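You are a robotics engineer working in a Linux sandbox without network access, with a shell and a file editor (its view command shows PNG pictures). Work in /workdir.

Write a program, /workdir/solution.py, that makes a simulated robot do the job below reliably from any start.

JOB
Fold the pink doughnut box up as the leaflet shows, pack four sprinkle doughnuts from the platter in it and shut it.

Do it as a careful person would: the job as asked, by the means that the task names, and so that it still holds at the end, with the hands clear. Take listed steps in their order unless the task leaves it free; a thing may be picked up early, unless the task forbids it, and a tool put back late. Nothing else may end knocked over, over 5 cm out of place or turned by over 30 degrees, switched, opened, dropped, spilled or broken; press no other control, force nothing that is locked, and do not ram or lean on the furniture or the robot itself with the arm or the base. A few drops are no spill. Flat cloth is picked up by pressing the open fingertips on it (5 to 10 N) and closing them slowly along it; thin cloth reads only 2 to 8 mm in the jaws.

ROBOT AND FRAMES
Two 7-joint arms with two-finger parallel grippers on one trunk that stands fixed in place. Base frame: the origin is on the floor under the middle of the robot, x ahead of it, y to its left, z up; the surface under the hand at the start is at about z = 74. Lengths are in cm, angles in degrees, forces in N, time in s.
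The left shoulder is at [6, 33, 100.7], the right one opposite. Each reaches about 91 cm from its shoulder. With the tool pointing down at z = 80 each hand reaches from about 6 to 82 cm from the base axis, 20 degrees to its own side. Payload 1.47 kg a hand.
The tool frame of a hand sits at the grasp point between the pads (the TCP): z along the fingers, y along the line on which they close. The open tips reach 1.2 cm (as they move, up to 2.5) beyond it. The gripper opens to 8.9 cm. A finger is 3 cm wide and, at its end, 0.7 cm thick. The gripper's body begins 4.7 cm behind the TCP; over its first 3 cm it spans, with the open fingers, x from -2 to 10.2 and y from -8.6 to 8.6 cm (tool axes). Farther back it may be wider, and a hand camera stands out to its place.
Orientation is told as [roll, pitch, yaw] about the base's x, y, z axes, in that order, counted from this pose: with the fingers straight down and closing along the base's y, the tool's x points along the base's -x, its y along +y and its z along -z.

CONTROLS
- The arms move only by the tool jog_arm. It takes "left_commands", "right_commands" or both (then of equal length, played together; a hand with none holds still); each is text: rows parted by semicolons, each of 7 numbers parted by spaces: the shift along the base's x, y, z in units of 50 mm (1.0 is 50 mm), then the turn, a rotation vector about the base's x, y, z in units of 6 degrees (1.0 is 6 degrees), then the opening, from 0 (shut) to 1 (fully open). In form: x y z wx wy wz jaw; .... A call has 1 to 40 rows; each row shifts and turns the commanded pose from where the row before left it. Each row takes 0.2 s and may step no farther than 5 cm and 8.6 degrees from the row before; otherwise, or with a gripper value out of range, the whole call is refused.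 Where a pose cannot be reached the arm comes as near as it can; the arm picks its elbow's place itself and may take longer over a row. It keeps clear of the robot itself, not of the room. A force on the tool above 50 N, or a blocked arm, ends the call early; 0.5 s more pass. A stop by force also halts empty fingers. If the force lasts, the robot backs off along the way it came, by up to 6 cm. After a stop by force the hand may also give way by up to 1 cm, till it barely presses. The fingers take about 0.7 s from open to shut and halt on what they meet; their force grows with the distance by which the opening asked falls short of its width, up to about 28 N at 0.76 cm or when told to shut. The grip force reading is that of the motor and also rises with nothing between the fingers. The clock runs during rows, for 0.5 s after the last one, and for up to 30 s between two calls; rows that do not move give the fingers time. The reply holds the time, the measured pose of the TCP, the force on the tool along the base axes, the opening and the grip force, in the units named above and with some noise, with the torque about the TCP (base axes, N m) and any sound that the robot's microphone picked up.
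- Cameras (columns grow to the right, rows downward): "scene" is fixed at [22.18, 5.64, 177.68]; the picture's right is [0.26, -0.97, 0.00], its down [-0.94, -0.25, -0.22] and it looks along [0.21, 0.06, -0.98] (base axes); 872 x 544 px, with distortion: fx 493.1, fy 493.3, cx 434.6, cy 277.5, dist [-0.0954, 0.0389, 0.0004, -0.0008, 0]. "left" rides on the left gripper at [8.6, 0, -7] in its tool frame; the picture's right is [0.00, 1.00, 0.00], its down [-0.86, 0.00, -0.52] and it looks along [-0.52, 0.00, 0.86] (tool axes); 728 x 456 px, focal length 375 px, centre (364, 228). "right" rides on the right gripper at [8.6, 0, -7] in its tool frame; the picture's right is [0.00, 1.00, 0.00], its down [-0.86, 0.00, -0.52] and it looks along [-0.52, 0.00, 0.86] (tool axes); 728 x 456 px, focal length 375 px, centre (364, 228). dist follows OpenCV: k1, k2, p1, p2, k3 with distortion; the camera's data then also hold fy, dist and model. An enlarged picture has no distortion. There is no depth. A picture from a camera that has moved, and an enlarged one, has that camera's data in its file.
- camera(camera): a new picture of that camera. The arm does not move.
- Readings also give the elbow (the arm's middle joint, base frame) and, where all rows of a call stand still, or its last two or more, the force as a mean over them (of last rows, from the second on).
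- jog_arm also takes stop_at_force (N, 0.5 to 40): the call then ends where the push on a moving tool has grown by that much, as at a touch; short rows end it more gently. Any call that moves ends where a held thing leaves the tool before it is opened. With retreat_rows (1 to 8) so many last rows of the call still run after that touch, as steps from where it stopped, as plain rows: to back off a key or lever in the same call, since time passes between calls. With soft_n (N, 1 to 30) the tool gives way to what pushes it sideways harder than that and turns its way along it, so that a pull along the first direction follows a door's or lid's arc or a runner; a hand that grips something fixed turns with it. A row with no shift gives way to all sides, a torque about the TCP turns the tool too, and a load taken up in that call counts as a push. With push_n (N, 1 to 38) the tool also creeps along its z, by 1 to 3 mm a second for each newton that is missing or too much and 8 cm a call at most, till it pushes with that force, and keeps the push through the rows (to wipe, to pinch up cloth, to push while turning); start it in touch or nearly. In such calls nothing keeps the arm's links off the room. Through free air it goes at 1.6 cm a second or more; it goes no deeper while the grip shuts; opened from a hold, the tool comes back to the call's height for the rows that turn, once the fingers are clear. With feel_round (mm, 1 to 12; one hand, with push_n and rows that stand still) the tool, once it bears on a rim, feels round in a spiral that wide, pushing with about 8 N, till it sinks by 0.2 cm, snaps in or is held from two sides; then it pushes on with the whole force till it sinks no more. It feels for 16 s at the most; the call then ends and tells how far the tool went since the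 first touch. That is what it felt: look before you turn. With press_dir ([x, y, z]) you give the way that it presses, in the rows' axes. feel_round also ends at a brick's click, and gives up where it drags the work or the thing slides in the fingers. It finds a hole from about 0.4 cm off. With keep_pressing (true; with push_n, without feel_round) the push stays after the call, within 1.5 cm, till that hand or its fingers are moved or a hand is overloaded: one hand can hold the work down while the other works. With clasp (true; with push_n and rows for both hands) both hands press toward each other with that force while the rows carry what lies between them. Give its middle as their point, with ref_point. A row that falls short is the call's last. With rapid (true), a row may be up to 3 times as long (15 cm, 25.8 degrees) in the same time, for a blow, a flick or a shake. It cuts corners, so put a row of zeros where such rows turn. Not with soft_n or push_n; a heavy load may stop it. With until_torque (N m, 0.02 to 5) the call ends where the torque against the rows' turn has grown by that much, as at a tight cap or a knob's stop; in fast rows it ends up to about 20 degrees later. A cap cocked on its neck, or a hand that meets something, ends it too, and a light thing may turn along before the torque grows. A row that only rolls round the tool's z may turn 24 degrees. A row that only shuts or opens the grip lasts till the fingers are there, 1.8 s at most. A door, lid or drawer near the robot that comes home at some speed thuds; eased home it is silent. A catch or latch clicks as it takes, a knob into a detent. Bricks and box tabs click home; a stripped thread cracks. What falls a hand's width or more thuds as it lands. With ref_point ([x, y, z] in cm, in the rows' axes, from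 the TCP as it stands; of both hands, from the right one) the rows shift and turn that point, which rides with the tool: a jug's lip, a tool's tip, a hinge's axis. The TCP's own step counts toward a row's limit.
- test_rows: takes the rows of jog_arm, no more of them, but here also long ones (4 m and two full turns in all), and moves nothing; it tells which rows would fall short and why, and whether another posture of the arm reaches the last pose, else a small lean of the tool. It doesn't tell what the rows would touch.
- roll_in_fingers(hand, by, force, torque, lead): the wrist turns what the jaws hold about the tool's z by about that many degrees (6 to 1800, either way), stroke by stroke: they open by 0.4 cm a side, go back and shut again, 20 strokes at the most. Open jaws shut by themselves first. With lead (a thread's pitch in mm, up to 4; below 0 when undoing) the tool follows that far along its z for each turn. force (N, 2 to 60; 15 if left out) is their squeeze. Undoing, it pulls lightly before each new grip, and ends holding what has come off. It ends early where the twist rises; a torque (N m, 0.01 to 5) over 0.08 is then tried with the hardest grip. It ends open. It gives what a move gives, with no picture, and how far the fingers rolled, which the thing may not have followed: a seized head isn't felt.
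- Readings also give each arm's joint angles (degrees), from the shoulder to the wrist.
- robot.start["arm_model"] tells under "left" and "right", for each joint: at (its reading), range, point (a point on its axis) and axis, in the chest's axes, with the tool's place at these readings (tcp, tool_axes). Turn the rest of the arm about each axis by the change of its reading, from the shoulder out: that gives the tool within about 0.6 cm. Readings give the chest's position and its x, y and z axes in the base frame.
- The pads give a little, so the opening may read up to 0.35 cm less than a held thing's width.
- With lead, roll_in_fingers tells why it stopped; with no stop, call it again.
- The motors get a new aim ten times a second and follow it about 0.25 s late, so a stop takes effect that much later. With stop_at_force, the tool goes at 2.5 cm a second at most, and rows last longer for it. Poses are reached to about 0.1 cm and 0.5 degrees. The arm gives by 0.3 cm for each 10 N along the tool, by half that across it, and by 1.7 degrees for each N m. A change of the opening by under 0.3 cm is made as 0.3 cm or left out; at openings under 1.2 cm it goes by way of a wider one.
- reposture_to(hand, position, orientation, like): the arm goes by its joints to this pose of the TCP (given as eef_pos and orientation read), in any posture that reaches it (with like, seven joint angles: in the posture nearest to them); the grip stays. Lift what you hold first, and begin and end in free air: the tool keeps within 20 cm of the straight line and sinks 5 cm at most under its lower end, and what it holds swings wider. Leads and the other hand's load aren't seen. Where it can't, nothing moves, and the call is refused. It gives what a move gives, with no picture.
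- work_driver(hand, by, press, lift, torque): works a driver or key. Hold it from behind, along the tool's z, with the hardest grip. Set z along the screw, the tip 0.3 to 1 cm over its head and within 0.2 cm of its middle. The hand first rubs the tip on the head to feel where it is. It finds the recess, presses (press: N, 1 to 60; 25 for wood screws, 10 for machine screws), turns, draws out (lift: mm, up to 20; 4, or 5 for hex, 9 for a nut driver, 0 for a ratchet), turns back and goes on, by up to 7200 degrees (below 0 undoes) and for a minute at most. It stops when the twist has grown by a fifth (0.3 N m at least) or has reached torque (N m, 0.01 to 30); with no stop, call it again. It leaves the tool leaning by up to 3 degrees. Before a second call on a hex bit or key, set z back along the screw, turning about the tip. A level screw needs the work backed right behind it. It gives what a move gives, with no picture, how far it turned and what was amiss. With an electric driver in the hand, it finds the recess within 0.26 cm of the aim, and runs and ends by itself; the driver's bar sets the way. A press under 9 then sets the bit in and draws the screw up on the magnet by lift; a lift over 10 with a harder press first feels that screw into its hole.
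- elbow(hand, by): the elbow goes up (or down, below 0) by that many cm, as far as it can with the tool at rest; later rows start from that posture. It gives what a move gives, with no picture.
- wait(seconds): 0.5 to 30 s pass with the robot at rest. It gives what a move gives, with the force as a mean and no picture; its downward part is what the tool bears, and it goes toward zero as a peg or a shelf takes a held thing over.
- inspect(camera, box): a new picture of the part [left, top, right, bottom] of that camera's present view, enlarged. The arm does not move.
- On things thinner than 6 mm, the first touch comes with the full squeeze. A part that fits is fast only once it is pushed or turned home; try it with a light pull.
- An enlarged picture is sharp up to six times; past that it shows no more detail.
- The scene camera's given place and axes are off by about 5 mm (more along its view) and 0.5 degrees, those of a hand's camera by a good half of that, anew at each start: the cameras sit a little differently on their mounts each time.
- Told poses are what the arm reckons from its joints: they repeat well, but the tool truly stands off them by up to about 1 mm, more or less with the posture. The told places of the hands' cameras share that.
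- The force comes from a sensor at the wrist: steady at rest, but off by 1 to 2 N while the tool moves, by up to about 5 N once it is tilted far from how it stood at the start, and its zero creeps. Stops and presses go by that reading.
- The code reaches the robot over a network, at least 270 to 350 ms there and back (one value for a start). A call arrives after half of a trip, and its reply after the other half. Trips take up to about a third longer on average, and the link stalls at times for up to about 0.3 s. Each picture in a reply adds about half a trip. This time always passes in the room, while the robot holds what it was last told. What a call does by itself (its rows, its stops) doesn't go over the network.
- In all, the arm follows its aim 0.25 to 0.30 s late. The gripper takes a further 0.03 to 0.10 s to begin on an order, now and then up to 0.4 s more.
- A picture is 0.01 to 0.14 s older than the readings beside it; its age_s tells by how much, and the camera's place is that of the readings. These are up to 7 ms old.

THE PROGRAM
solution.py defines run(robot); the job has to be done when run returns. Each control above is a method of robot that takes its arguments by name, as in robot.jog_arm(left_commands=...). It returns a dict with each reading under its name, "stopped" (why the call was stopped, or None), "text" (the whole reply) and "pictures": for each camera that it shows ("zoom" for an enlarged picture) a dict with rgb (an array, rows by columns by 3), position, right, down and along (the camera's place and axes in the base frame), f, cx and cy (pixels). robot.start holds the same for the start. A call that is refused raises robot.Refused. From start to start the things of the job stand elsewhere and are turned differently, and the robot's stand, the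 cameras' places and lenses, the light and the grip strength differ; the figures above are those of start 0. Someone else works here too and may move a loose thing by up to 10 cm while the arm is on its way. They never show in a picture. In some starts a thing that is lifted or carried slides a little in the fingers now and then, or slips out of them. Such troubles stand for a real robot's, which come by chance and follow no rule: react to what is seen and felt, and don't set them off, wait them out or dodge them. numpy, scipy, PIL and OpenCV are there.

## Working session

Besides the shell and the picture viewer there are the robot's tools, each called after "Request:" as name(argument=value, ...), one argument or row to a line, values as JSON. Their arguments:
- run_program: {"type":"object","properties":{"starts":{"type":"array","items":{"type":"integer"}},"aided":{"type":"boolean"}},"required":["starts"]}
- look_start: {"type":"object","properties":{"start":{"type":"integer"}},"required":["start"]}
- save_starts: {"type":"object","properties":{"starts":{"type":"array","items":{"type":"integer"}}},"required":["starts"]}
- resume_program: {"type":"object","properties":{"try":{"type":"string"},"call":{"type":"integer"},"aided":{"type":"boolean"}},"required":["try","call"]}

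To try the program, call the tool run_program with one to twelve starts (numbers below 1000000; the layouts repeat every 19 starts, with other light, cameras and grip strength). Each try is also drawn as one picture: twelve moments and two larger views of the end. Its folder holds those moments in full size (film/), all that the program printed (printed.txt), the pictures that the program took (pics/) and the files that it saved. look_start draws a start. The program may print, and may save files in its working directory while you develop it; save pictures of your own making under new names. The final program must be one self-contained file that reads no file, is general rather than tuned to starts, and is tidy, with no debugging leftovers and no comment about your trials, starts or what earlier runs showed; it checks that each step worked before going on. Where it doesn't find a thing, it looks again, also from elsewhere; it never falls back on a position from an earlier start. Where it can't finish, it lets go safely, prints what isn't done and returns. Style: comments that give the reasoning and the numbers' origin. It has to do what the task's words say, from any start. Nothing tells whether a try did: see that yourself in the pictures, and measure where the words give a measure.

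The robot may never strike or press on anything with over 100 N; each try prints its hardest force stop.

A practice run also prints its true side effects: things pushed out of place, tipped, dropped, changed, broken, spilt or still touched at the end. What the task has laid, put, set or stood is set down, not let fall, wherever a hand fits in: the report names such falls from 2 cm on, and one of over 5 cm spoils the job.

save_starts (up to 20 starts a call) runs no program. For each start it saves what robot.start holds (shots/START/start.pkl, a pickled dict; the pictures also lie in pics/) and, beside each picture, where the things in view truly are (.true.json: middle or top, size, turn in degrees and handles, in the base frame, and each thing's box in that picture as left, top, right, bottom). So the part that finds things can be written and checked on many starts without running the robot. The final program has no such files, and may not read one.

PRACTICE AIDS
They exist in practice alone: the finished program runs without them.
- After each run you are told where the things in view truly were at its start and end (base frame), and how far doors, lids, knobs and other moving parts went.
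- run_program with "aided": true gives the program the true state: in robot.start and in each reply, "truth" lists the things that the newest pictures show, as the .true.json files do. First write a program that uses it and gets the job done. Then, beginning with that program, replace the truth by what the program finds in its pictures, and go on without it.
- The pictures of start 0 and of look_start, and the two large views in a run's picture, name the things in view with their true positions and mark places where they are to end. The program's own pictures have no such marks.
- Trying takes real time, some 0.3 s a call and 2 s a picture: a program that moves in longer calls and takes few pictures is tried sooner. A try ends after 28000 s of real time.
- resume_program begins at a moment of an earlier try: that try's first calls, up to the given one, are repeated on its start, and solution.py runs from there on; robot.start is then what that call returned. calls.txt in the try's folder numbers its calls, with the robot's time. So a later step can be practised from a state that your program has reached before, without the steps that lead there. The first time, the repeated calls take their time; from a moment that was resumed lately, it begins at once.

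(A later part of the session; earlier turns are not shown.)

Request:
run_program(
  starts=[6,13,22,24,26,28,33,35,36,37],
  aided=true,
)

```text
start 6: the program ran to its end; ended at 533 s after 222 calls; force stops 0; side effects: none; picture: runs/061_start6/film.png
truly, at the start (base frame, cm): pink doughnut box middle [49.6, 26.7, 74.1], turned 4.0 degrees; sprinkle doughnut middle [52.7, -5.4, 75.7], turned 84.0 degrees; pink doughnut box inside top [49.6, 26.9, 74.3], turned 4.0 degrees; sprinkle doughnut middle [50.6, -16.2, 75.7], turned 14.0 degrees; sprinkle doughnut middle [46.2, -9.6, 75.7], turned -56.0 degrees; sprinkle doughnut middle [57.0, -11.9, 75.7], turned 154.0 degrees; platter middle [51.6, -10.8, 74.9], turned -56.0 degrees; pink doughnut box left side middle [39.4, 26.1, 74.1], turned to -0.0 degrees (shut 90.0, open 0.0); pink doughnut box left back ear middle [38.7, 36.8, 74.1], turned to 0.0 degrees (shut 90.0, open 0.0); pink doughnut box left front ear middle [40.1, 15.4, 74.1], turned to -0.0 degrees (shut 90.0, open 0.0); pink doughnut box back wall middle [48.9, 37.5, 74.1], turned to -0.0 degrees (shut 90.0, open 0.0); pink doughnut box front wall middle [50.3, 16.0, 74.1], turned to -0.0 degrees (shut 90.0, open 0.0); pink doughnut box wall top middle [50.4, 13.2, 74.1], turned to -0.0 degrees (shut 90.0, open 0.0); pink doughnut box right side middle [59.8, 27.4, 74.1], turned to -0.0 degrees (shut 90.0, open 0.0); pink doughnut box inner wall middle [50.6, 10.3, 74.1], turned to 0.0 degrees (shut 90.0, open 0.0); pink doughnut box right back ear middle [59.1, 38.0, 74.1], turned to 0.0 degrees (shut 90.0, open 0.0)
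truly, at the end (base frame, cm): pink doughnut box middle [46.9, 57.2, 74.2], turned 4.0 degrees; sprinkle doughnut middle [52.7, -5.4, 75.7], turned 84.0 degrees; pink doughnut box inside top [46.9, 57.3, 74.3], turned 4.0 degrees; sprinkle doughnut middle [50.6, -16.2, 75.7], turned 14.0 degrees; sprinkle doughnut middle [46.2, -9.6, 75.7], turned -56.0 degrees; sprinkle doughnut middle [57.0, -11.9, 75.7], turned 154.0 degrees; pink doughnut box inner wall middle [47.8, 44.9, 81.0], turned to 1.2 degrees (shut 90.0, open 0.0); pink doughnut box left side middle [39.1, 56.6, 76.7], turned to 86.9 degrees (shut 90.0, open 0.0); pink doughnut box wall top middle [47.7, 45.5, 78.2], turned to 31.0 degrees (shut 90.0, open 0.0); pink doughnut box right side middle [54.6, 57.7, 76.7], turned to 89.0 degrees (shut 90.0, open 0.0); pink doughnut box left front ear middle [42.6, 48.8, 76.9], turned to 86.1 degrees (shut 90.0, open 0.0); pink doughnut box right back ear middle [51.2, 65.5, 76.7], turned to 86.4 degrees (shut 90.0, open 0.0); pink doughnut box right front ear middle [52.2, 49.5, 76.8], turned to 86.6 degrees (shut 90.0, open 0.0); pink doughnut box front wall middle [47.6, 47.3, 76.0], turned to 47.0 degrees (shut 90.0, open 0.0); pink doughnut box back wall middle [46.2, 67.9, 74.2], turned to 0.0 degrees (shut 90.0, open 0.0); pink doughnut box lid middle [45.5, 78.1, 74.1], turned to -0.0 degrees (shut 90.0, open 0.0)
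truly, parts that move: pink doughnut box left side turns from 90 (shut) to 0 (open) degrees: -0 at the start, -0 to 161.1 on the way, 86.9 at the end; pink doughnut box left back ear turns from 90 (shut) to 0 (open) degrees: 0 at the start, -78.7 to 87.5 on the way, 82.9 at the end; pink doughnut box left front ear turns from 90 (shut) to 0 (open) degrees: -0 at the start, -78.7 to 90.1 on the way, 86.1 at the end; pink doughnut box back wall turns from 90 (shut) to 0 (open) degrees: -0 at the start, -0 to 0.1 on the way, 0 at the end; pink doughnut box front wall turns from 90 (shut) to 0 (open) degrees: -0 at the start, -0.4 to 90.5 on the way, 47 at the end; pink doughnut box wall top turns from 90 (shut) to 0 (open) degrees: -0 at the start, -0 to 65.1 on the way, 31 at the end; pink doughnut box right side turns from 90 (shut) to 0 (open) degrees: -0 at the start, -0 to 161.6 on the way, 89 at the end; pink doughnut box inner wall turns from 90 (shut) to 0 (open) degrees: 0 at the start, 0 to 11.8 on the way, 1.2 at the end
the front wall: right hand out of reach, approached as far as the arm can: row 3 (row 3: the arm would meet the other arm; short by 0.4 cm and 4.0 degrees); looking again
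the front wall: right hand out of reach, approached as far as the arm can: row 3 (row 3: the arm would meet the other arm; short by 0.9 cm and 0.0 degrees); looking again
the front wall: right hand out of reach, approached as far as the arm can: row 6 (row 6: the arm is stretched; short by 0.8 cm and 0.0 degrees); looking again
the front wall: right hand out of reach, approached as far as the arm can: row 6 (row 6: the arm is stretched; short by 1.0 cm and 0.0 degrees); looking again
Stopped, as the box is not to be seen.  Not done: the lid's flaps, the back wall, packing the doughnuts, shutting the lid
calls 222 real 995 {'NS': 87, 'FS': 89, 'NFE': 86, 'FFE': 87, 'NBE': 83, 'FBE': 86, 'NW': 0, 'FWi': 0, 'TU': 0, 'FW': 47, 'WT': 31, 'IW': 1, 'BW': 0, 'LID': 0}

start 13: the program ran to its end; ended at 967 s after 393 calls; force stops 0; side effects: none; picture: runs/061_start13/film.png
truly, at the start (base frame, cm): pink doughnut box middle [35.8, 18.6, 74.1], turned -32.0 degrees; sprinkle doughnut middle [48.9, -12.0, 75.7], turned -146.0 degrees; pink doughnut box inside top [35.9, 18.7, 74.3], turned -32.0 degrees; sprinkle doughnut middle [41.5, -20.1, 75.7], turned 4.0 degrees; sprinkle doughnut middle [41.1, -12.4, 75.7], turned 144.0 degrees; sprinkle doughnut middle [49.4, -19.7, 75.7], turned 74.0 degrees; pink doughnut box right side middle [44.5, 13.2, 74.1], turned to -0.0 degrees (shut 90.0, open 0.0); pink doughnut box right front ear middle [38.8, 4.1, 74.1], turned to -0.0 degrees (shut 90.0, open 0.0); platter middle [45.2, -16.0, 74.9], turned 4.0 degrees; pink doughnut box right back ear middle [50.1, 22.3, 74.1], turned to 0.0 degrees (shut 90.0, open 0.0); pink doughnut box front wall middle [30.1, 9.5, 74.1], turned to -0.0 degrees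 (shut 90.0, open 0.0); pink doughnut box wall top middle [28.6, 7.0, 74.1], turned to -0.0 degrees (shut 90.0, open 0.0); pink doughnut box back wall middle [41.5, 27.7, 74.1], turned to -0.0 degrees (shut 90.0, open 0.0); leaflet middle [73.6, 11.1, 87.3], turned -76.0 degrees; pink doughnut box inner wall middle [27.1, 4.6, 74.1], turned to 0.0 degrees (shut 90.0, open 0.0); pink doughnut box left side middle [27.1, 24.0, 74.1], turned to -0.0 degrees (shut 90.0, open 0.0)
truly, at the end (base frame, cm): platter middle [45.2, -16.0, 74.9], turned 4.0 degrees
truly, parts that move: pink doughnut box right side turns from 90 (shut) to 0 (open) degrees: -0 at the start, -0 to 161.6 on the way, 89.9 at the end; pink doughnut box right front ear turns from 90 (shut) to 0 (open) degrees: -0 at the start, -78.9 to 90.8 on the way, 89.6 at the end; pink doughnut box right back ear turns from 90 (shut) to 0 (open) degrees: 0 at the start, -78.9 to 90 on the way, 89.7 at the end; pink doughnut box front wall turns from 90 (shut) to 0 (open) degrees: -0 at the start, -0 to 90.5 on the way, 89.4 at the end; pink doughnut box wall top turns from 90 (shut) to 0 (open) degrees: -0 at the start, -0 to 98.3 on the way, 90.6 at the end; pink doughnut box back wall turns from 90 (shut) to 0 (open) degrees: -0 at the start, -0.2 to 90.5 on the way, 90.2 at the end; pink doughnut box inner wall turns from 90 (shut) to 0 (open) degrees: 0 at the start, 0 to 109 on the way, 88.6 at the end; pink doughnut box left side turns from 90 (shut) to 0 (open) degrees: -0 at the start, -0 to 161 on the way, 89.9 at the end
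The box is folded, packed and shut.
calls 393 real 1978 {'NS': 90, 'FS': 90, 'NFE': 90, 'FFE': 90, 'NBE': 90, 'FBE': 90, 'NW': 92, 'FWi': 91, 'TU': 88, 'FW': 89, 'WT': 91, 'IW': 89, 'BW': 90, 'LID': 92}

start 22: the program ran to its end; ended at 1024 s after 441 calls; force stops 0; side effects: none; picture: runs/061_start22/film.png
truly, at the start (base frame, cm): pink doughnut box middle [44.5, 15.9, 74.1], turned 9.0 degrees; sprinkle doughnut middle [40.2, -16.9, 75.7], turned -81.0 degrees; pink doughnut box inside top [44.5, 16.1, 74.3], turned 9.0 degrees; sprinkle doughnut middle [50.7, -20.0, 75.7], turned -11.0 degrees; sprinkle doughnut middle [43.9, -23.6, 75.7], turned 59.0 degrees; sprinkle doughnut middle [47.1, -13.1, 75.7], turned -151.0 degrees; platter middle [45.5, -18.4, 74.9], turned -151.0 degrees; pink doughnut box front wall middle [46.2, 5.3, 74.1], turned to -0.0 degrees (shut 90.0, open 0.0); pink doughnut box wall top middle [46.7, 2.5, 74.1], turned to -0.0 degrees (shut 90.0, open 0.0); pink doughnut box left side middle [34.5, 14.3, 74.1], turned to -0.0 degrees (shut 90.0, open 0.0); pink doughnut box inner wall middle [47.1, -0.3, 74.1], turned to 0.0 degrees (shut 90.0, open 0.0); pink doughnut box left front ear middle [36.1, 3.7, 74.1], turned to -0.0 degrees (shut 90.0, open 0.0); pink doughnut box right side middle [54.6, 17.5, 74.1], turned to -0.0 degrees (shut 90.0, open 0.0); pink doughnut box right front ear middle [56.3, 6.9, 74.1], turned to -0.0 degrees (shut 90.0, open 0.0); pink doughnut box back wall middle [42.9, 26.5, 74.1], turned to -0.0 degrees (shut 90.0, open 0.0); pink doughnut box left back ear middle [32.8, 24.9, 74.1], turned to 0.0 degrees (shut 90.0, open 0.0)
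truly, at the end (base frame, cm): pink doughnut box middle [44.0, 14.8, 74.1], turned 0.0 degrees; sprinkle doughnut middle [47.1, 18.0, 75.5]; pink doughnut box inside top [44.0, 14.9, 74.3], turned 0.0 degrees; sprinkle doughnut middle [40.4, 18.0, 75.5]; sprinkle doughnut middle [46.4, 12.0, 77.6]; sprinkle doughnut middle [47.9, 11.3, 75.5]; pink doughnut box lid flap middle [43.8, 38.6, 88.5], turned to 66.1 degrees (shut 90.0, open 0.0); pink doughnut box right lid wing middle [50.9, 32.3, 83.5], turned to 91.9 degrees (shut 90.0, open 0.0); pink doughnut box lid middle [43.8, 33.2, 81.7], turned to 5.0 degrees (shut 90.0, open 0.0); platter middle [45.5, -18.4, 74.9], turned -151.0 degrees; pink doughnut box left lid wing middle [36.7, 32.1, 83.5], turned to 92.3 degrees (shut 90.0, open 0.0)
truly, parts that move: pink doughnut box front wall turns from 90 (shut) to 0 (open) degrees: -0 at the start, -0.5 to 90.5 on the way, 89.4 at the end; pink doughnut box wall top turns from 90 (shut) to 0 (open) degrees: -0 at the start, -0 to 97.4 on the way, 91 at the end; pink doughnut box left side turns from 90 (shut) to 0 (open) degrees: -0 at the start, -0 to 161.1 on the way, 89.8 at the end; pink doughnut box inner wall turns from 90 (shut) to 0 (open) degrees: 0 at the start, 0 to 109.1 on the way, 88.2 at the end; pink doughnut box left front ear turns from 90 (shut) to 0 (open) degrees: -0 at the start, -78.6 to 90.3 on the way, 89.6 at the end; pink doughnut box right side turns from 90 (shut) to 0 (open) degrees: -0 at the start, -0 to 161.6 on the way, 89.9 at the end; pink doughnut box right front ear turns from 90 (shut) to 0 (open) degrees: -0 at the start, -78.9 to 90.3 on the way, 89.6 at the end; pink doughnut box back wall turns from 90 (shut) to 0 (open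) degrees: -0 at the start, -0.3 to 33.5 on the way, 33.5 at the end
packing: the doughnut is not between the fingers; looking again
packing: the fingers do not get down beside the doughnut; looking again
packing: the box does not look as it should; looking again
Stopped, as the box does not look as it should.  Not done: packing the doughnuts, shutting the lid
calls 441 real 2157 {'NS': 90, 'FS': 90, 'NFE': 90, 'FFE': 90, 'NBE': 87, 'FBE': 87, 'NW': 92, 'FWi': 92, 'TU': 66, 'FW': 89, 'WT': 91, 'IW': 88, 'BW': 34, 'LID': 5}

start 24: the program ran to its end; ended at 956 s after 376 calls; force stops 0; side effects: none; picture: runs/061_start24/film.png
truly, at the start (base frame, cm): pink doughnut box middle [44.6, 11.7, 74.1], turned 23.0 degrees; sprinkle doughnut middle [50.2, -19.8, 75.7], turned -107.0 degrees; pink doughnut box inside top [44.5, 11.8, 74.3], turned 23.0 degrees; sprinkle doughnut middle [49.6, -30.8, 75.7], turned 43.0 degrees; sprinkle doughnut middle [44.4, -25.0, 75.7], turned -177.0 degrees; sprinkle doughnut middle [55.4, -25.4, 75.7], turned 113.0 degrees; pink doughnut box left side middle [35.2, 7.7, 74.1], turned to -0.0 degrees (shut 90.0, open 0.0); pink doughnut box left front ear middle [39.4, -2.2, 74.1], turned to -0.0 degrees (shut 90.0, open 0.0); platter middle [49.9, -25.2, 74.9], turned 43.0 degrees; pink doughnut box front wall middle [48.8, 1.8, 74.1], turned to -0.0 degrees (shut 90.0, open 0.0); pink doughnut box left back ear middle [31.0, 17.5, 74.1], turned to 0.0 degrees (shut 90.0, open 0.0); pink doughnut box back wall middle [40.4, 21.5, 74.1], turned to -0.0 degrees (shut 90.0, open 0.0); pink doughnut box wall top middle [49.9, -0.9, 74.1], turned to -0.0 degrees (shut 90.0, open 0.0); pink doughnut box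 inner wall middle [51.0, -3.5, 74.1], turned to 0.0 degrees (shut 90.0, open 0.0); pink doughnut box right side middle [54.0, 15.6, 74.1], turned to -0.0 degrees (shut 90.0, open 0.0); pink doughnut box right front ear middle [58.2, 5.7, 74.1], turned to -0.0 degrees (shut 90.0, open 0.0)
truly, at the end (base frame, cm): platter middle [49.9, -25.2, 74.9], turned 43.0 degrees
truly, parts that move: pink doughnut box left side turns from 90 (shut) to 0 (open) degrees: -0 at the start, -0 to 161 on the way, 90 at the end; pink doughnut box left front ear turns from 90 (shut) to 0 (open) degrees: -0 at the start, -78.3 to 90.4 on the way, 89.6 at the end; pink doughnut box front wall turns from 90 (shut) to 0 (open) degrees: -0 at the start, -0.8 to 90.5 on the way, 89.4 at the end; pink doughnut box left back ear turns from 90 (shut) to 0 (open) degrees: 0 at the start, -78.3 to 90 on the way, 89.5 at the end; pink doughnut box back wall turns from 90 (shut) to 0 (open) degrees: -0 at the start, -0.1 to 90.5 on the way, 87.5 at the end; pink doughnut box wall top turns from 90 (shut) to 0 (open) degrees: -0 at the start, -0 to 98 on the way, 88.5 at the end; pink doughnut box inner wall turns from 90 (shut) to 0 (open) degrees: 0 at the start, 0 to 109.8 on the way, 90.7 at the end; pink doughnut box right side turns from 90 (shut) to 0 (open) degrees: -0 at the start, -0 to 161.6 on the way, 90 at the end
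The box is folded, packed and shut.
calls 376 real 1945 {'NS': 90, 'FS': 90, 'NFE': 90, 'FFE': 90, 'NBE': 90, 'FBE': 90, 'NW': 92, 'FWi': 91, 'TU': 87, 'FW': 89, 'WT': 88, 'IW': 91, 'BW': 88, 'LID': 93}

start 26: the program ran to its end; ended at 966 s after 380 calls; force stops 0; side effects: none; picture: runs/061_start26/film.png
truly, at the start (base frame, cm): pink doughnut box middle [45.6, 14.4, 74.1], turned 17.0 degrees; sprinkle doughnut middle [47.9, -38.8, 75.7], turned 103.0 degrees; pink doughnut box inside top [45.5, 14.6, 74.3], turned 17.0 degrees; sprinkle doughnut middle [50.3, -31.4, 75.7], turned 33.0 degrees; sprinkle doughnut middle [40.5, -36.6, 75.7], turned -37.0 degrees; sprinkle doughnut middle [42.9, -29.0, 75.7], turned -107.0 degrees; platter middle [45.4, -34.0, 74.9], turned -107.0 degrees; pink doughnut box wall top middle [49.5, 1.4, 74.1], turned to -0.0 degrees (shut 90.0, open 0.0); pink doughnut box front wall middle [48.7, 4.2, 74.1], turned to -0.0 degrees (shut 90.0, open 0.0); pink doughnut box inner wall middle [50.3, -1.3, 74.1], turned to 0.0 degrees (shut 90.0, open 0.0); pink doughnut box left front ear middle [38.9, 1.2, 74.1], turned to -0.0 degrees (shut 90.0, open 0.0); pink doughnut box right front ear middle [58.4, 7.1, 74.1], turned to -0.0 degrees (shut 90.0, open 0.0); pink doughnut box left side middle [35.8, 11.5, 74.1], turned to -0.0 degrees (shut 90.0, open 0.0); pink doughnut box right side middle [55.3, 17.4, 74.1], turned to -0.0 degrees (shut 90.0, open 0.0); leaflet middle [78.9, -3.5, 87.3], turned -72.0 degrees; pink doughnut box back wall middle [42.4, 24.7, 74.1], turned to -0.0 degrees (shut 90.0, open 0.0)
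truly, at the end (base frame, cm): platter middle [45.4, -34.0, 74.9], turned -107.0 degrees
truly, parts that move: pink doughnut box wall top turns from 90 (shut) to 0 (open) degrees: -0 at the start, -0 to 97.5 on the way, 91.5 at the end; pink doughnut box front wall turns from 90 (shut) to 0 (open) degrees: -0 at the start, -0.1 to 90.5 on the way, 89.4 at the end; pink doughnut box inner wall turns from 90 (shut) to 0 (open) degrees: 0 at the start, 0 to 109.2 on the way, 87.7 at the end; pink doughnut box left front ear turns from 90 (shut) to 0 (open) degrees: -0 at the start, -78.1 to 90.3 on the way, 89.6 at the end; pink doughnut box right front ear turns from 90 (shut) to 0 (open) degrees: -0 at the start, -78.9 to 90.4 on the way, 89.6 at the end; pink doughnut box left side turns from 90 (shut) to 0 (open) degrees: -0 at the start, -0 to 161 on the way, 89.9 at the end; pink doughnut box right side turns from 90 (shut) to 0 (open) degrees: -0 at the start, -0 to 161.6 on the way, 90 at the end; pink doughnut box back wall turns from 90 (shut) to 0 (open) degrees: -0 at the start, -0.1 to 90.5 on the way, 87.5 at the end
The box is folded, packed and shut.
calls 380 real 2036 {'NS': 90, 'FS': 90, 'NFE': 90, 'FFE': 90, 'NBE': 90, 'FBE': 90, 'NW': 92, 'FWi': 92, 'TU': 87, 'FW': 89, 'WT': 92, 'IW': 88, 'BW': 88, 'LID': 92}

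start 28: the program ran to its end; ended at 1110 s after 446 calls; force stops 0; side effects: none; picture: runs/061_start28/film.png
truly, at the start (base frame, cm): pink doughnut box middle [50.6, 27.2, 74.1], turned -22.0 degrees; sprinkle doughnut middle [53.6, -11.8, 75.7], turned -99.0 degrees; pink doughnut box inside top [50.6, 27.4, 74.3], turned -22.0 degrees; sprinkle doughnut middle [48.6, -17.7, 75.7], turned -169.0 degrees; sprinkle doughnut middle [59.6, -16.6, 75.7], turned 121.0 degrees; sprinkle doughnut middle [54.6, -22.7, 75.7], turned 51.0 degrees; pink doughnut box right side middle [60.0, 23.4, 74.1], turned to -0.0 degrees (shut 90.0, open 0.0); pink doughnut box right front ear middle [56.0, 13.4, 74.1], turned to -0.0 degrees (shut 90.0, open 0.0); pink doughnut box front wall middle [46.6, 17.2, 74.1], turned to -0.0 degrees (shut 90.0, open 0.0); pink doughnut box wall top middle [45.5, 14.6, 74.1], turned to -0.0 degrees (shut 90.0, open 0.0); pink doughnut box inner wall middle [44.4, 11.9, 74.1], turned to 0.0 degrees (shut 90.0, open 0.0); leaflet middle [78.9, 22.1, 87.3], turned -104.0 degrees; pink doughnut box right back ear middle [64.0, 33.3, 74.1], turned to 0.0 degrees (shut 90.0, open 0.0); pink doughnut box back wall middle [54.6, 37.2, 74.1], turned to -0.0 degrees (shut 90.0, open 0.0); pink doughnut box left side middle [41.1, 31.0, 74.1], turned to -0.0 degrees (shut 90.0, open 0.0); pink doughnut box left front ear middle [37.1, 21.0, 74.1], turned to -0.0 degrees (shut 90.0, open 0.0)
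truly, at the end (base frame, cm): pink doughnut box middle [45.9, 7.5, 74.1], turned 2.0 degrees; sprinkle doughnut middle [49.7, 12.6, 75.5]; pink doughnut box inside top [45.9, 7.7, 74.3], turned 2.0 degrees; sprinkle doughnut middle [42.6, 12.3, 75.5]; sprinkle doughnut middle [48.8, 6.5, 75.5]; sprinkle doughnut middle [43.0, 6.3, 75.5]; pink doughnut box lid flap middle [45.3, 25.2, 91.2], turned to 66.6 degrees (shut 90.0, open 0.0); platter middle [54.0, -17.2, 74.9], turned 51.0 degrees; pink doughnut box wall top middle [46.1, -0.3, 79.2], turned to 93.3 degrees (shut 90.0, open 0.0); pink doughnut box lid middle [45.4, 23.6, 82.7], turned to 49.4 degrees (shut 90.0, open 0.0); pink doughnut box right lid wing middle [52.6, 22.2, 83.8], turned to 91.0 degrees (shut 90.0, open 0.0); pink doughnut box front wall middle [46.1, -0.7, 76.7], turned to 89.5 degrees (shut 90.0, open 0.0); pink doughnut box left lid wing middle [38.3, 21.7, 83.8], turned to 91.3 degrees (shut 90.0, open 0.0); pink doughnut box inner wall middle [46.1, 0.1, 76.7], turned to 85.9 degrees (shut 90.0, open 0.0)
truly, parts that move: pink doughnut box right side turns from 90 (shut) to 0 (open) degrees: -0 at the start, -0 to 161.6 on the way, 90 at the end; pink doughnut box right front ear turns from 90 (shut) to 0 (open) degrees: -0 at the start, -78.9 to 90.1 on the way, 89.6 at the end; pink doughnut box front wall turns from 90 (shut) to 0 (open) degrees: -0 at the start, -0.1 to 90.5 on the way, 89.5 at the end; pink doughnut box wall top turns from 90 (shut) to 0 (open) degrees: -0 at the start, -0 to 98.2 on the way, 93.3 at the end; pink doughnut box inner wall turns from 90 (shut) to 0 (open) degrees: 0 at the start, 0 to 109.1 on the way, 85.9 at the end; pink doughnut box right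 back ear turns from 90 (shut) to 0 (open) degrees: 0 at the start, -78.9 to 90 on the way, 87.1 at the end; pink doughnut box back wall turns from 90 (shut) to 0 (open) degrees: -0 at the start, -0.3 to 90.5 on the way, 17.1 at the end; pink doughnut box left side turns from 90 (shut) to 0 (open) degrees: -0 at the start, -0 to 161.2 on the way, 90 at the end
the lid: something is in the way of the fingers; looking again
Stopped, as the box is not to be seen.  Not done: shutting the lid
calls 446 real 2290 {'NS': 90, 'FS': 90, 'NFE': 90, 'FFE': 90, 'NBE': 87, 'FBE': 87, 'NW': 91, 'FWi': 91, 'TU': 67, 'FW': 90, 'WT': 93, 'IW': 86, 'BW': 17, 'LID': 49}

start 33: the program ran to its end; ended at 944 s after 377 calls; force stops 0; side effects: none; picture: runs/061_start33/film.png
truly, at the start (base frame, cm): pink doughnut box middle [34.1, 10.2, 74.1], turned -22.0 degrees; sprinkle doughnut middle [39.5, -14.7, 75.7], turned -84.0 degrees; pink doughnut box inside top [34.2, 10.4, 74.3], turned -22.0 degrees; sprinkle doughnut middle [49.9, -18.3, 75.7], turned -14.0 degrees; sprinkle doughnut middle [46.6, -11.3, 75.7], turned -154.0 degrees; sprinkle doughnut middle [42.9, -21.6, 75.7], turned 56.0 degrees; pink doughnut box right side middle [43.6, 6.4, 74.1], turned to -0.0 degrees (shut 90.0, open 0.0); pink doughnut box right back ear middle [47.5, 16.3, 74.1], turned to 0.0 degrees (shut 90.0, open 0.0); pink doughnut box back wall middle [38.1, 20.2, 74.1], turned to -0.0 degrees (shut 90.0, open 0.0); pink doughnut box right front ear middle [39.5, -3.6, 74.1], turned to -0.0 degrees (shut 90.0, open 0.0); platter middle [44.7, -16.5, 74.9], turned -154.0 degrees; pink doughnut box right lid wing middle [50.5, 26.5, 74.1], turned to 0.0 degrees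 (shut 90.0, open 0.0); pink doughnut box front wall middle [30.1, 0.3, 74.1], turned to -0.0 degrees (shut 90.0, open 0.0); pink doughnut box lid middle [41.9, 29.6, 74.1], turned to 0.0 degrees (shut 90.0, open 0.0); pink doughnut box wall top middle [29.0, -2.4, 74.1], turned to -0.0 degrees (shut 90.0, open 0.0); leaflet middle [71.7, 22.0, 87.3], turned -94.0 degrees
truly, at the end (base frame, cm): platter middle [44.7, -16.5, 74.9], turned -154.0 degrees
truly, parts that move: pink doughnut box right side turns from 90 (shut) to 0 (open) degrees: -0 at the start, -0 to 161.7 on the way, 90 at the end; pink doughnut box right back ear turns from 90 (shut) to 0 (open) degrees: 0 at the start, -78.9 to 90 on the way, 89.5 at the end; pink doughnut box back wall turns from 90 (shut) to 0 (open) degrees: -0 at the start, -0.5 to 90.5 on the way, 87.5 at the end; pink doughnut box right front ear turns from 90 (shut) to 0 (open) degrees: -0 at the start, -78.9 to 90.3 on the way, 89.6 at the end; pink doughnut box right lid wing turns from 90 (shut) to 0 (open) degrees: 0 at the start, 0 to 172 on the way, 89.7 at the end; pink doughnut box front wall turns from 90 (shut) to 0 (open) degrees: -0 at the start, -0 to 90.5 on the way, 89.4 at the end; pink doughnut box lid turns from 90 (shut) to 0 (open) degrees: 0 at the start, 0 to 93.2 on the way, 93.2 at the end; pink doughnut box wall top turns from 90 (shut) to 0 (open) degrees: -0 at the start, -0 to 97.7 on the way, 90 at the end
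The box is folded, packed and shut.
calls 377 real 1920 {'NS': 90, 'FS': 90, 'NFE': 90, 'FFE': 90, 'NBE': 89, 'FBE': 90, 'NW': 90, 'FWi': 90, 'TU': 86, 'FW': 89, 'WT': 90, 'IW': 89, 'BW': 88, 'LID': 93}

start 35: the program ran to its end; ended at 1035 s after 407 calls; force stops 0; side effects: none; picture: runs/061_start35/film.png
truly, at the start (base frame, cm): pink doughnut box middle [45.8, 17.9, 74.1], turned -15.0 degrees; sprinkle doughnut middle [54.8, -23.4, 75.7], turned 60.0 degrees; pink doughnut box inside top [45.8, 18.0, 74.3], turned -15.0 degrees; sprinkle doughnut middle [52.1, -12.7, 75.7], turned -90.0 degrees; sprinkle doughnut middle [48.1, -19.4, 75.7], turned -160.0 degrees; sprinkle doughnut middle [58.8, -16.6, 75.7], turned 130.0 degrees; pink doughnut box front wall middle [43.0, 7.5, 74.1], turned to -0.0 degrees (shut 90.0, open 0.0); pink doughnut box wall top middle [42.3, 4.7, 74.1], turned to -0.0 degrees (shut 90.0, open 0.0); pink doughnut box inner wall middle [41.6, 2.0, 74.1], turned to 0.0 degrees (shut 90.0, open 0.0); pink doughnut box right front ear middle [52.9, 4.9, 74.1], turned to -0.0 degrees (shut 90.0, open 0.0); pink doughnut box right side middle [55.7, 15.3, 74.1], turned to -0.0 degrees (shut 90.0, open 0.0); pink doughnut box left front ear middle [33.2, 10.1, 74.1], turned to -0.0 degrees (shut 90.0, open 0.0); pink doughnut box left side middle [35.9, 20.5, 74.1], turned to -0.0 degrees (shut 90.0, open 0.0); pink doughnut box back wall middle [48.5, 28.2, 74.1], turned to -0.0 degrees (shut 90.0, open 0.0); pink doughnut box right back ear middle [58.4, 25.6, 74.1], turned to 0.0 degrees (shut 90.0, open 0.0); pink doughnut box left back ear middle [38.6, 30.8, 74.1], turned to 0.0 degrees (shut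 90.0, open 0.0)
truly, at the end (base frame, cm): platter middle [53.4, -18.0, 74.9], turned 60.0 degrees
truly, parts that move: pink doughnut box front wall turns from 90 (shut) to 0 (open) degrees: -0 at the start, -0.8 to 90.5 on the way, 89.4 at the end; pink doughnut box wall top turns from 90 (shut) to 0 (open) degrees: -0 at the start, -0 to 98.2 on the way, 90.2 at the end; pink doughnut box inner wall turns from 90 (shut) to 0 (open) degrees: 0 at the start, 0 to 101.5 on the way, 89 at the end; pink doughnut box right front ear turns from 90 (shut) to 0 (open) degrees: -0 at the start, -78.7 to 90.9 on the way, 89.6 at the end; pink doughnut box right side turns from 90 (shut) to 0 (open) degrees: -0 at the start, -0 to 161.1 on the way, 90 at the end; pink doughnut box left front ear turns from 90 (shut) to 0 (open) degrees: -0 at the start, -78.9 to 90.2 on the way, 89.6 at the end; pink doughnut box left side turns from 90 (shut) to 0 (open) degrees: -0 at the start, -0 to 161.3 on the way, 90 at the end; pink doughnut box back wall turns from 90 (shut) to 0 (open) degrees: -0 at the start, -0.9 to 90.5 on the way, 89.6 at the end
The box is folded, packed and shut.
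calls 407 real 2109 {'NS': 90, 'FS': 90, 'NFE': 90, 'FFE': 90, 'NBE': 90, 'FBE': 90, 'NW': 91, 'FWi': 92, 'TU': 89, 'FW': 89, 'WT': 90, 'IW': 89, 'BW': 90, 'LID': 91}

start 36: the program ran to its end; ended at 972 s after 378 calls; force stops 0; side effects: none; picture: runs/061_start36/film.png
truly, at the start (base frame, cm): pink doughnut box middle [37.2, 24.2, 74.1], turned -8.0 degrees; sprinkle doughnut middle [42.6, -8.1, 75.7], turned 112.0 degrees; pink doughnut box inside top [37.2, 24.4, 74.3], turned -8.0 degrees; sprinkle doughnut middle [49.4, -11.8, 75.7], turned -178.0 degrees; sprinkle doughnut middle [38.8, -14.8, 75.7], turned -28.0 degrees; sprinkle doughnut middle [45.7, -18.6, 75.7], turned 42.0 degrees; platter middle [44.1, -13.3, 74.9], turned -28.0 degrees; pink doughnut box right side middle [47.3, 22.8, 74.1], turned to -0.0 degrees (shut 90.0, open 0.0); pink doughnut box back wall middle [38.7, 34.8, 74.1], turned to -0.0 degrees (shut 90.0, open 0.0); pink doughnut box front wall middle [35.7, 13.6, 74.1], turned to -0.0 degrees (shut 90.0, open 0.0); pink doughnut box left side middle [27.1, 25.6, 74.1], turned to -0.0 degrees (shut 90.0, open 0.0); pink doughnut box right back ear middle [48.8, 33.3, 74.1], turned to 0.0 degrees (shut 90.0, open 0.0); pink doughnut box right front ear middle [45.8, 12.1, 74.1], turned to -0.0 degrees (shut 90.0, open 0.0); pink doughnut box wall top middle [35.3, 10.7, 74.1], turned to -0.0 degrees (shut 90.0, open 0.0); pink doughnut box left back ear middle [28.6, 36.2, 74.1], turned to 0.0 degrees (shut 90.0, open 0.0); pink doughnut box left front ear middle [25.6, 15.0, 74.1], turned to -0.0 degrees (shut 90.0, open 0.0)
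truly, at the end (base frame, cm): platter middle [44.1, -13.3, 74.9], turned -28.0 degrees
truly, parts that move: pink doughnut box right side turns from 90 (shut) to 0 (open) degrees: -0 at the start, -0 to 161.6 on the way, 90 at the end; pink doughnut box back wall turns from 90 (shut) to 0 (open) degrees: -0 at the start, -0 to 90.5 on the way, 88.5 at the end; pink doughnut box front wall turns from 90 (shut) to 0 (open) degrees: -0 at the start, -1.4 to 90.5 on the way, 89.4 at the end; pink doughnut box left side turns from 90 (shut) to 0 (open) degrees: -0 at the start, -0 to 161.3 on the way, 89.9 at the end; pink doughnut box right back ear turns from 90 (shut) to 0 (open) degrees: 0 at the start, -78.9 to 90 on the way, 89.5 at the end; pink doughnut box right front ear turns from 90 (shut) to 0 (open) degrees: -0 at the start, -78.9 to 90.2 on the way, 89.6 at the end; pink doughnut box wall top turns from 90 (shut) to 0 (open) degrees: -0 at the start, -0 to 98 on the way, 89.3 at the end; pink doughnut box left back ear turns from 90 (shut) to 0 (open) degrees: 0 at the start, -78.9 to 90 on the way, 89.5 at the end
The box is folded, packed and shut.
calls 378 real 1958 {'NS': 90, 'FS': 90, 'NFE': 90, 'FFE': 90, 'NBE': 90, 'FBE': 90, 'NW': 92, 'FWi': 92, 'TU': 88, 'FW': 89, 'WT': 89, 'IW': 90, 'BW': 88, 'LID': 92}

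start 37: the program ran to its end; ended at 976 s after 377 calls; force stops 0; side effects: none; picture: runs/061_start37/film.png
truly, at the start (base frame, cm): pink doughnut box middle [37.9, 15.6, 74.1], turned 8.0 degrees; sprinkle doughnut middle [55.8, -22.0, 75.7], turned 123.0 degrees; pink doughnut box inside top [37.8, 15.7, 74.3], turned 8.0 degrees; sprinkle doughnut middle [51.6, -15.4, 75.7], turned -167.0 degrees; sprinkle doughnut middle [45.1, -19.6, 75.7], turned -27.0 degrees; sprinkle doughnut middle [49.3, -26.1, 75.7], turned -97.0 degrees; pink doughnut box right front ear middle [49.5, 6.3, 74.1], turned to -0.0 degrees (shut 90.0, open 0.0); pink doughnut box right side middle [48.0, 17.0, 74.1], turned to -0.0 degrees (shut 90.0, open 0.0); pink doughnut box front wall middle [39.4, 4.9, 74.1], turned to -0.0 degrees (shut 90.0, open 0.0); pink doughnut box wall top middle [39.8, 2.1, 74.1], turned to -0.0 degrees (shut 90.0, open 0.0); pink doughnut box inner wall middle [40.2, -0.8, 74.1], turned to -0.0 degrees (shut 90.0, open 0.0); pink doughnut box right back ear middle [46.5, 27.5, 74.1], turned to 0.0 degrees (shut 90.0, open 0.0); pink doughnut box back wall middle [36.4, 26.2, 74.1], turned to -0.0 degrees (shut 90.0, open 0.0); pink doughnut box left front ear middle [29.3, 3.5, 74.1], turned to -0.0 degrees (shut 90.0, open 0.0); pink doughnut box left side middle [27.8, 14.1, 74.1], turned to -0.0 degrees (shut 90.0, open 0.0); platter middle [50.4, -20.8, 74.9], turned 123.0 degrees
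truly, at the end (base frame, cm): platter middle [50.4, -20.8, 74.9], turned 123.0 degrees
truly, parts that move: pink doughnut box right front ear turns from 90 (shut) to 0 (open) degrees: -0 at the start, -78.9 to 90.3 on the way, 89.6 at the end; pink doughnut box right side turns from 90 (shut) to 0 (open) degrees: -0 at the start, -0 to 161.7 on the way, 90 at the end; pink doughnut box front wall turns from 90 (shut) to 0 (open) degrees: -0 at the start, -0.1 to 90.5 on the way, 89.4 at the end; pink doughnut box wall top turns from 90 (shut) to 0 (open) degrees: -0 at the start, -0 to 98.1 on the way, 90.5 at the end; pink doughnut box inner wall turns from 90 (shut) to 0 (open) degrees: -0 at the start, -0 to 109 on the way, 88.7 at the end; pink doughnut box right back ear turns from 90 (shut) to 0 (open) degrees: 0 at the start, -78.9 to 90 on the way, 89.5 at the end; pink doughnut box back wall turns from 90 (shut) to 0 (open) degrees: -0 at the start, -0.1 to 90.5 on the way, 87.5 at the end; pink doughnut box left front ear turns from 90 (shut) to 0 (open) degrees: -0 at the start, -78.9 to 90.3 on the way, 89.6 at the end
The box is folded, packed and shut.
calls 377 real 1968 {'NS': 90, 'FS': 90, 'NFE': 90, 'FFE': 90, 'NBE': 90, 'FBE': 90, 'NW': 91, 'FWi': 91, 'TU': 87, 'FW': 89, 'WT': 90, 'IW': 89, 'BW': 88, 'LID': 93}
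```

```bash
cd /workdir; grep -E '^(==|!!|J)' runs/061_start6/log.txt | cut -c1-200; grep -n 'begin_flap' runs/061_start6/log.txt | head -40 | tail -1
```

```text
== 9 survey [49.7 26.7  3.6] err[ 0.1 -0.  -0.4]  edge30.5 dn4
== 30 look [49.6 26.8  3.4] err[-0.   0.1 -0.6]  ag0.85
J 37 l[  29   43  -35   99   55   57 -122][ 28  25 119] r[ 76  52 -22  87   8  20 -32][ 14  -8 115]
== 51 look [49.4 26.6  3.6] err[-0.  -0.  -0.4] FS 89/89 FBE -40/-41 FFE -40/-41 ag0.87
J 58 l[ 49  38 -53 118  53  62 -34][ 22  20 122] r[ 64  42  -2  97  27  26 -53][ 16 -12 119]
== 72 look [49.3 26.6  3.8] err[ 0.   0.  -0.2] NS 89/89 NBE -40/-40 NFE -41/-40 ag0.94
J 78 l[ 18  -2 -28 132   5  51 -99][ 10  34 130] r[ 46  41  -2  97  32  31 -76][ 22 -17 120]
== 89 look [49.1 26.6  4.4] err[ 0.   0.1 -0.6] FS 82/83 FBE 88/87 FFE -40/-41 NS 82/82 NBE 88/88 NFE -39/-40 ag0.95
J 95 l[  17   23  -41  129   47   50 -144][ 22  32 126] r[ 58  31 -12  92  15  42 -56][ 17 -17 123]
== 106 look [49.1 26.6  4.6] err[-0.   0.  -0.4] FS 72/73 FBE 87/87 FFE 87/87 NS 78/78 NBE 88/88 NFE 87/87 ag0.90
J 112 l[  19   23  -42  130   48   50 -145][ 22  31 126] r[ 56  31 -10  92  14  42 -56][ 18 -17 123]
== 123 look [49.2 26.6  5.1] err[0.1 0.  0.1] FS 90/90 FBE 87/87 FFE 87/87 NS 90/90 NBE 87/88 NFE 87/87 ag0.95
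J 130 l[ 70  43 -73 133  72  60  43][ 18  15 121] r[ 70  35 -27 112  16  30  30][ 15 -14 122]
J 138 l[ 70  43 -73 133  72  60  43][ 18  15 121] r[ 32  54  34  67 -30  63  61][ 27 -17 114]
!! the front wall: right hand out of reach, approached as far as the arm can: row 3 (row 3: the arm would meet the other arm; short by 0.4 cm and 4.0 degrees); looking again
J 139 l[ 69  43 -73 133  72  61  42][ 18  15 121] r[ 31  53  34  68 -29  64  61][ 27 -17 115]
== 150 survey [48.1 40.5  4.2] err[0.1 0.  0.2] FW 68/50 edge30.5 dn4
== 153 look [48.  40.6  4.1] err[0.  0.1 0.1] FW 47/50 ag0.70
J 159 l[ 45  39 -68 130  63  59  29][ 24  22 122] r[ 32  42  37  77 -36  65  70][ 24 -18 120]
J 161 l[ 45  39 -68 129  63  59  29][ 24  22 122] r[ 40  55  32  63 -38  66  70][ 24 -14 114]
!! the front wall: right hand out of reach, approached as far as the arm can: row 3 (row 3: the arm would meet the other arm; short by 0.9 cm and 0.0 degrees); looking again
== 166 look [48.  40.6  4.1] err[-0.   0.1  0.1] FW 48/50 ag0.69
J 172 l[ 23  22 -43 132  44  44  40][ 21  31 126] r[ 31  42  37  78 -36  64  71][ 24 -19 120]
!! the front wall: right hand out of reach, approached as far as the arm can: row 6 (row 6: the arm is stretched; short by 0.8 cm and 0.0 degrees); looking again
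== 179 look [48.  40.6  4. ] err[0.1 0.  0. ] FW 48/50 ag0.69
J 185 l[ 22  22 -42 132  44  43  40][ 21  31 126] r[ 53  37   5  80 -13  58  59][ 19 -15 121]
!! the front wall: right hand out of reach, approached as far as the arm can: row 6 (row 6: the arm is stretched; short by 1.0 cm and 0.0 degrees); looking again
== 199 survey [47.1 57.2  3.9] err[ 0.2  0.  -0.1] FW 95/47 edge30.5 dn5
== 202 look [47.  57.3  3.9] err[ 0.1  0.1 -0.1] FW 95/47 ag0.83
!! Stopped, as the box is not to be seen.  Not done: the lid's flaps, the back wall, packing the doughnuts, shutting the lid
!! calls 222 real 995 {'NS': 87, 'FS': 89, 'NFE': 86, 'FFE': 87, 'NBE': 83, 'FBE': 86, 'NW': 0, 'FWi': 0, 'TU': 0, 'FW': 47, 'WT': 31, 'IW': 1, 'BW': 0, 'LID': 0}
179:160 begin_flap<fold_front<run (lF[-1 -2 28]) r[ -3 -18.5  7.2] F[0 0 1] w0.0  
```

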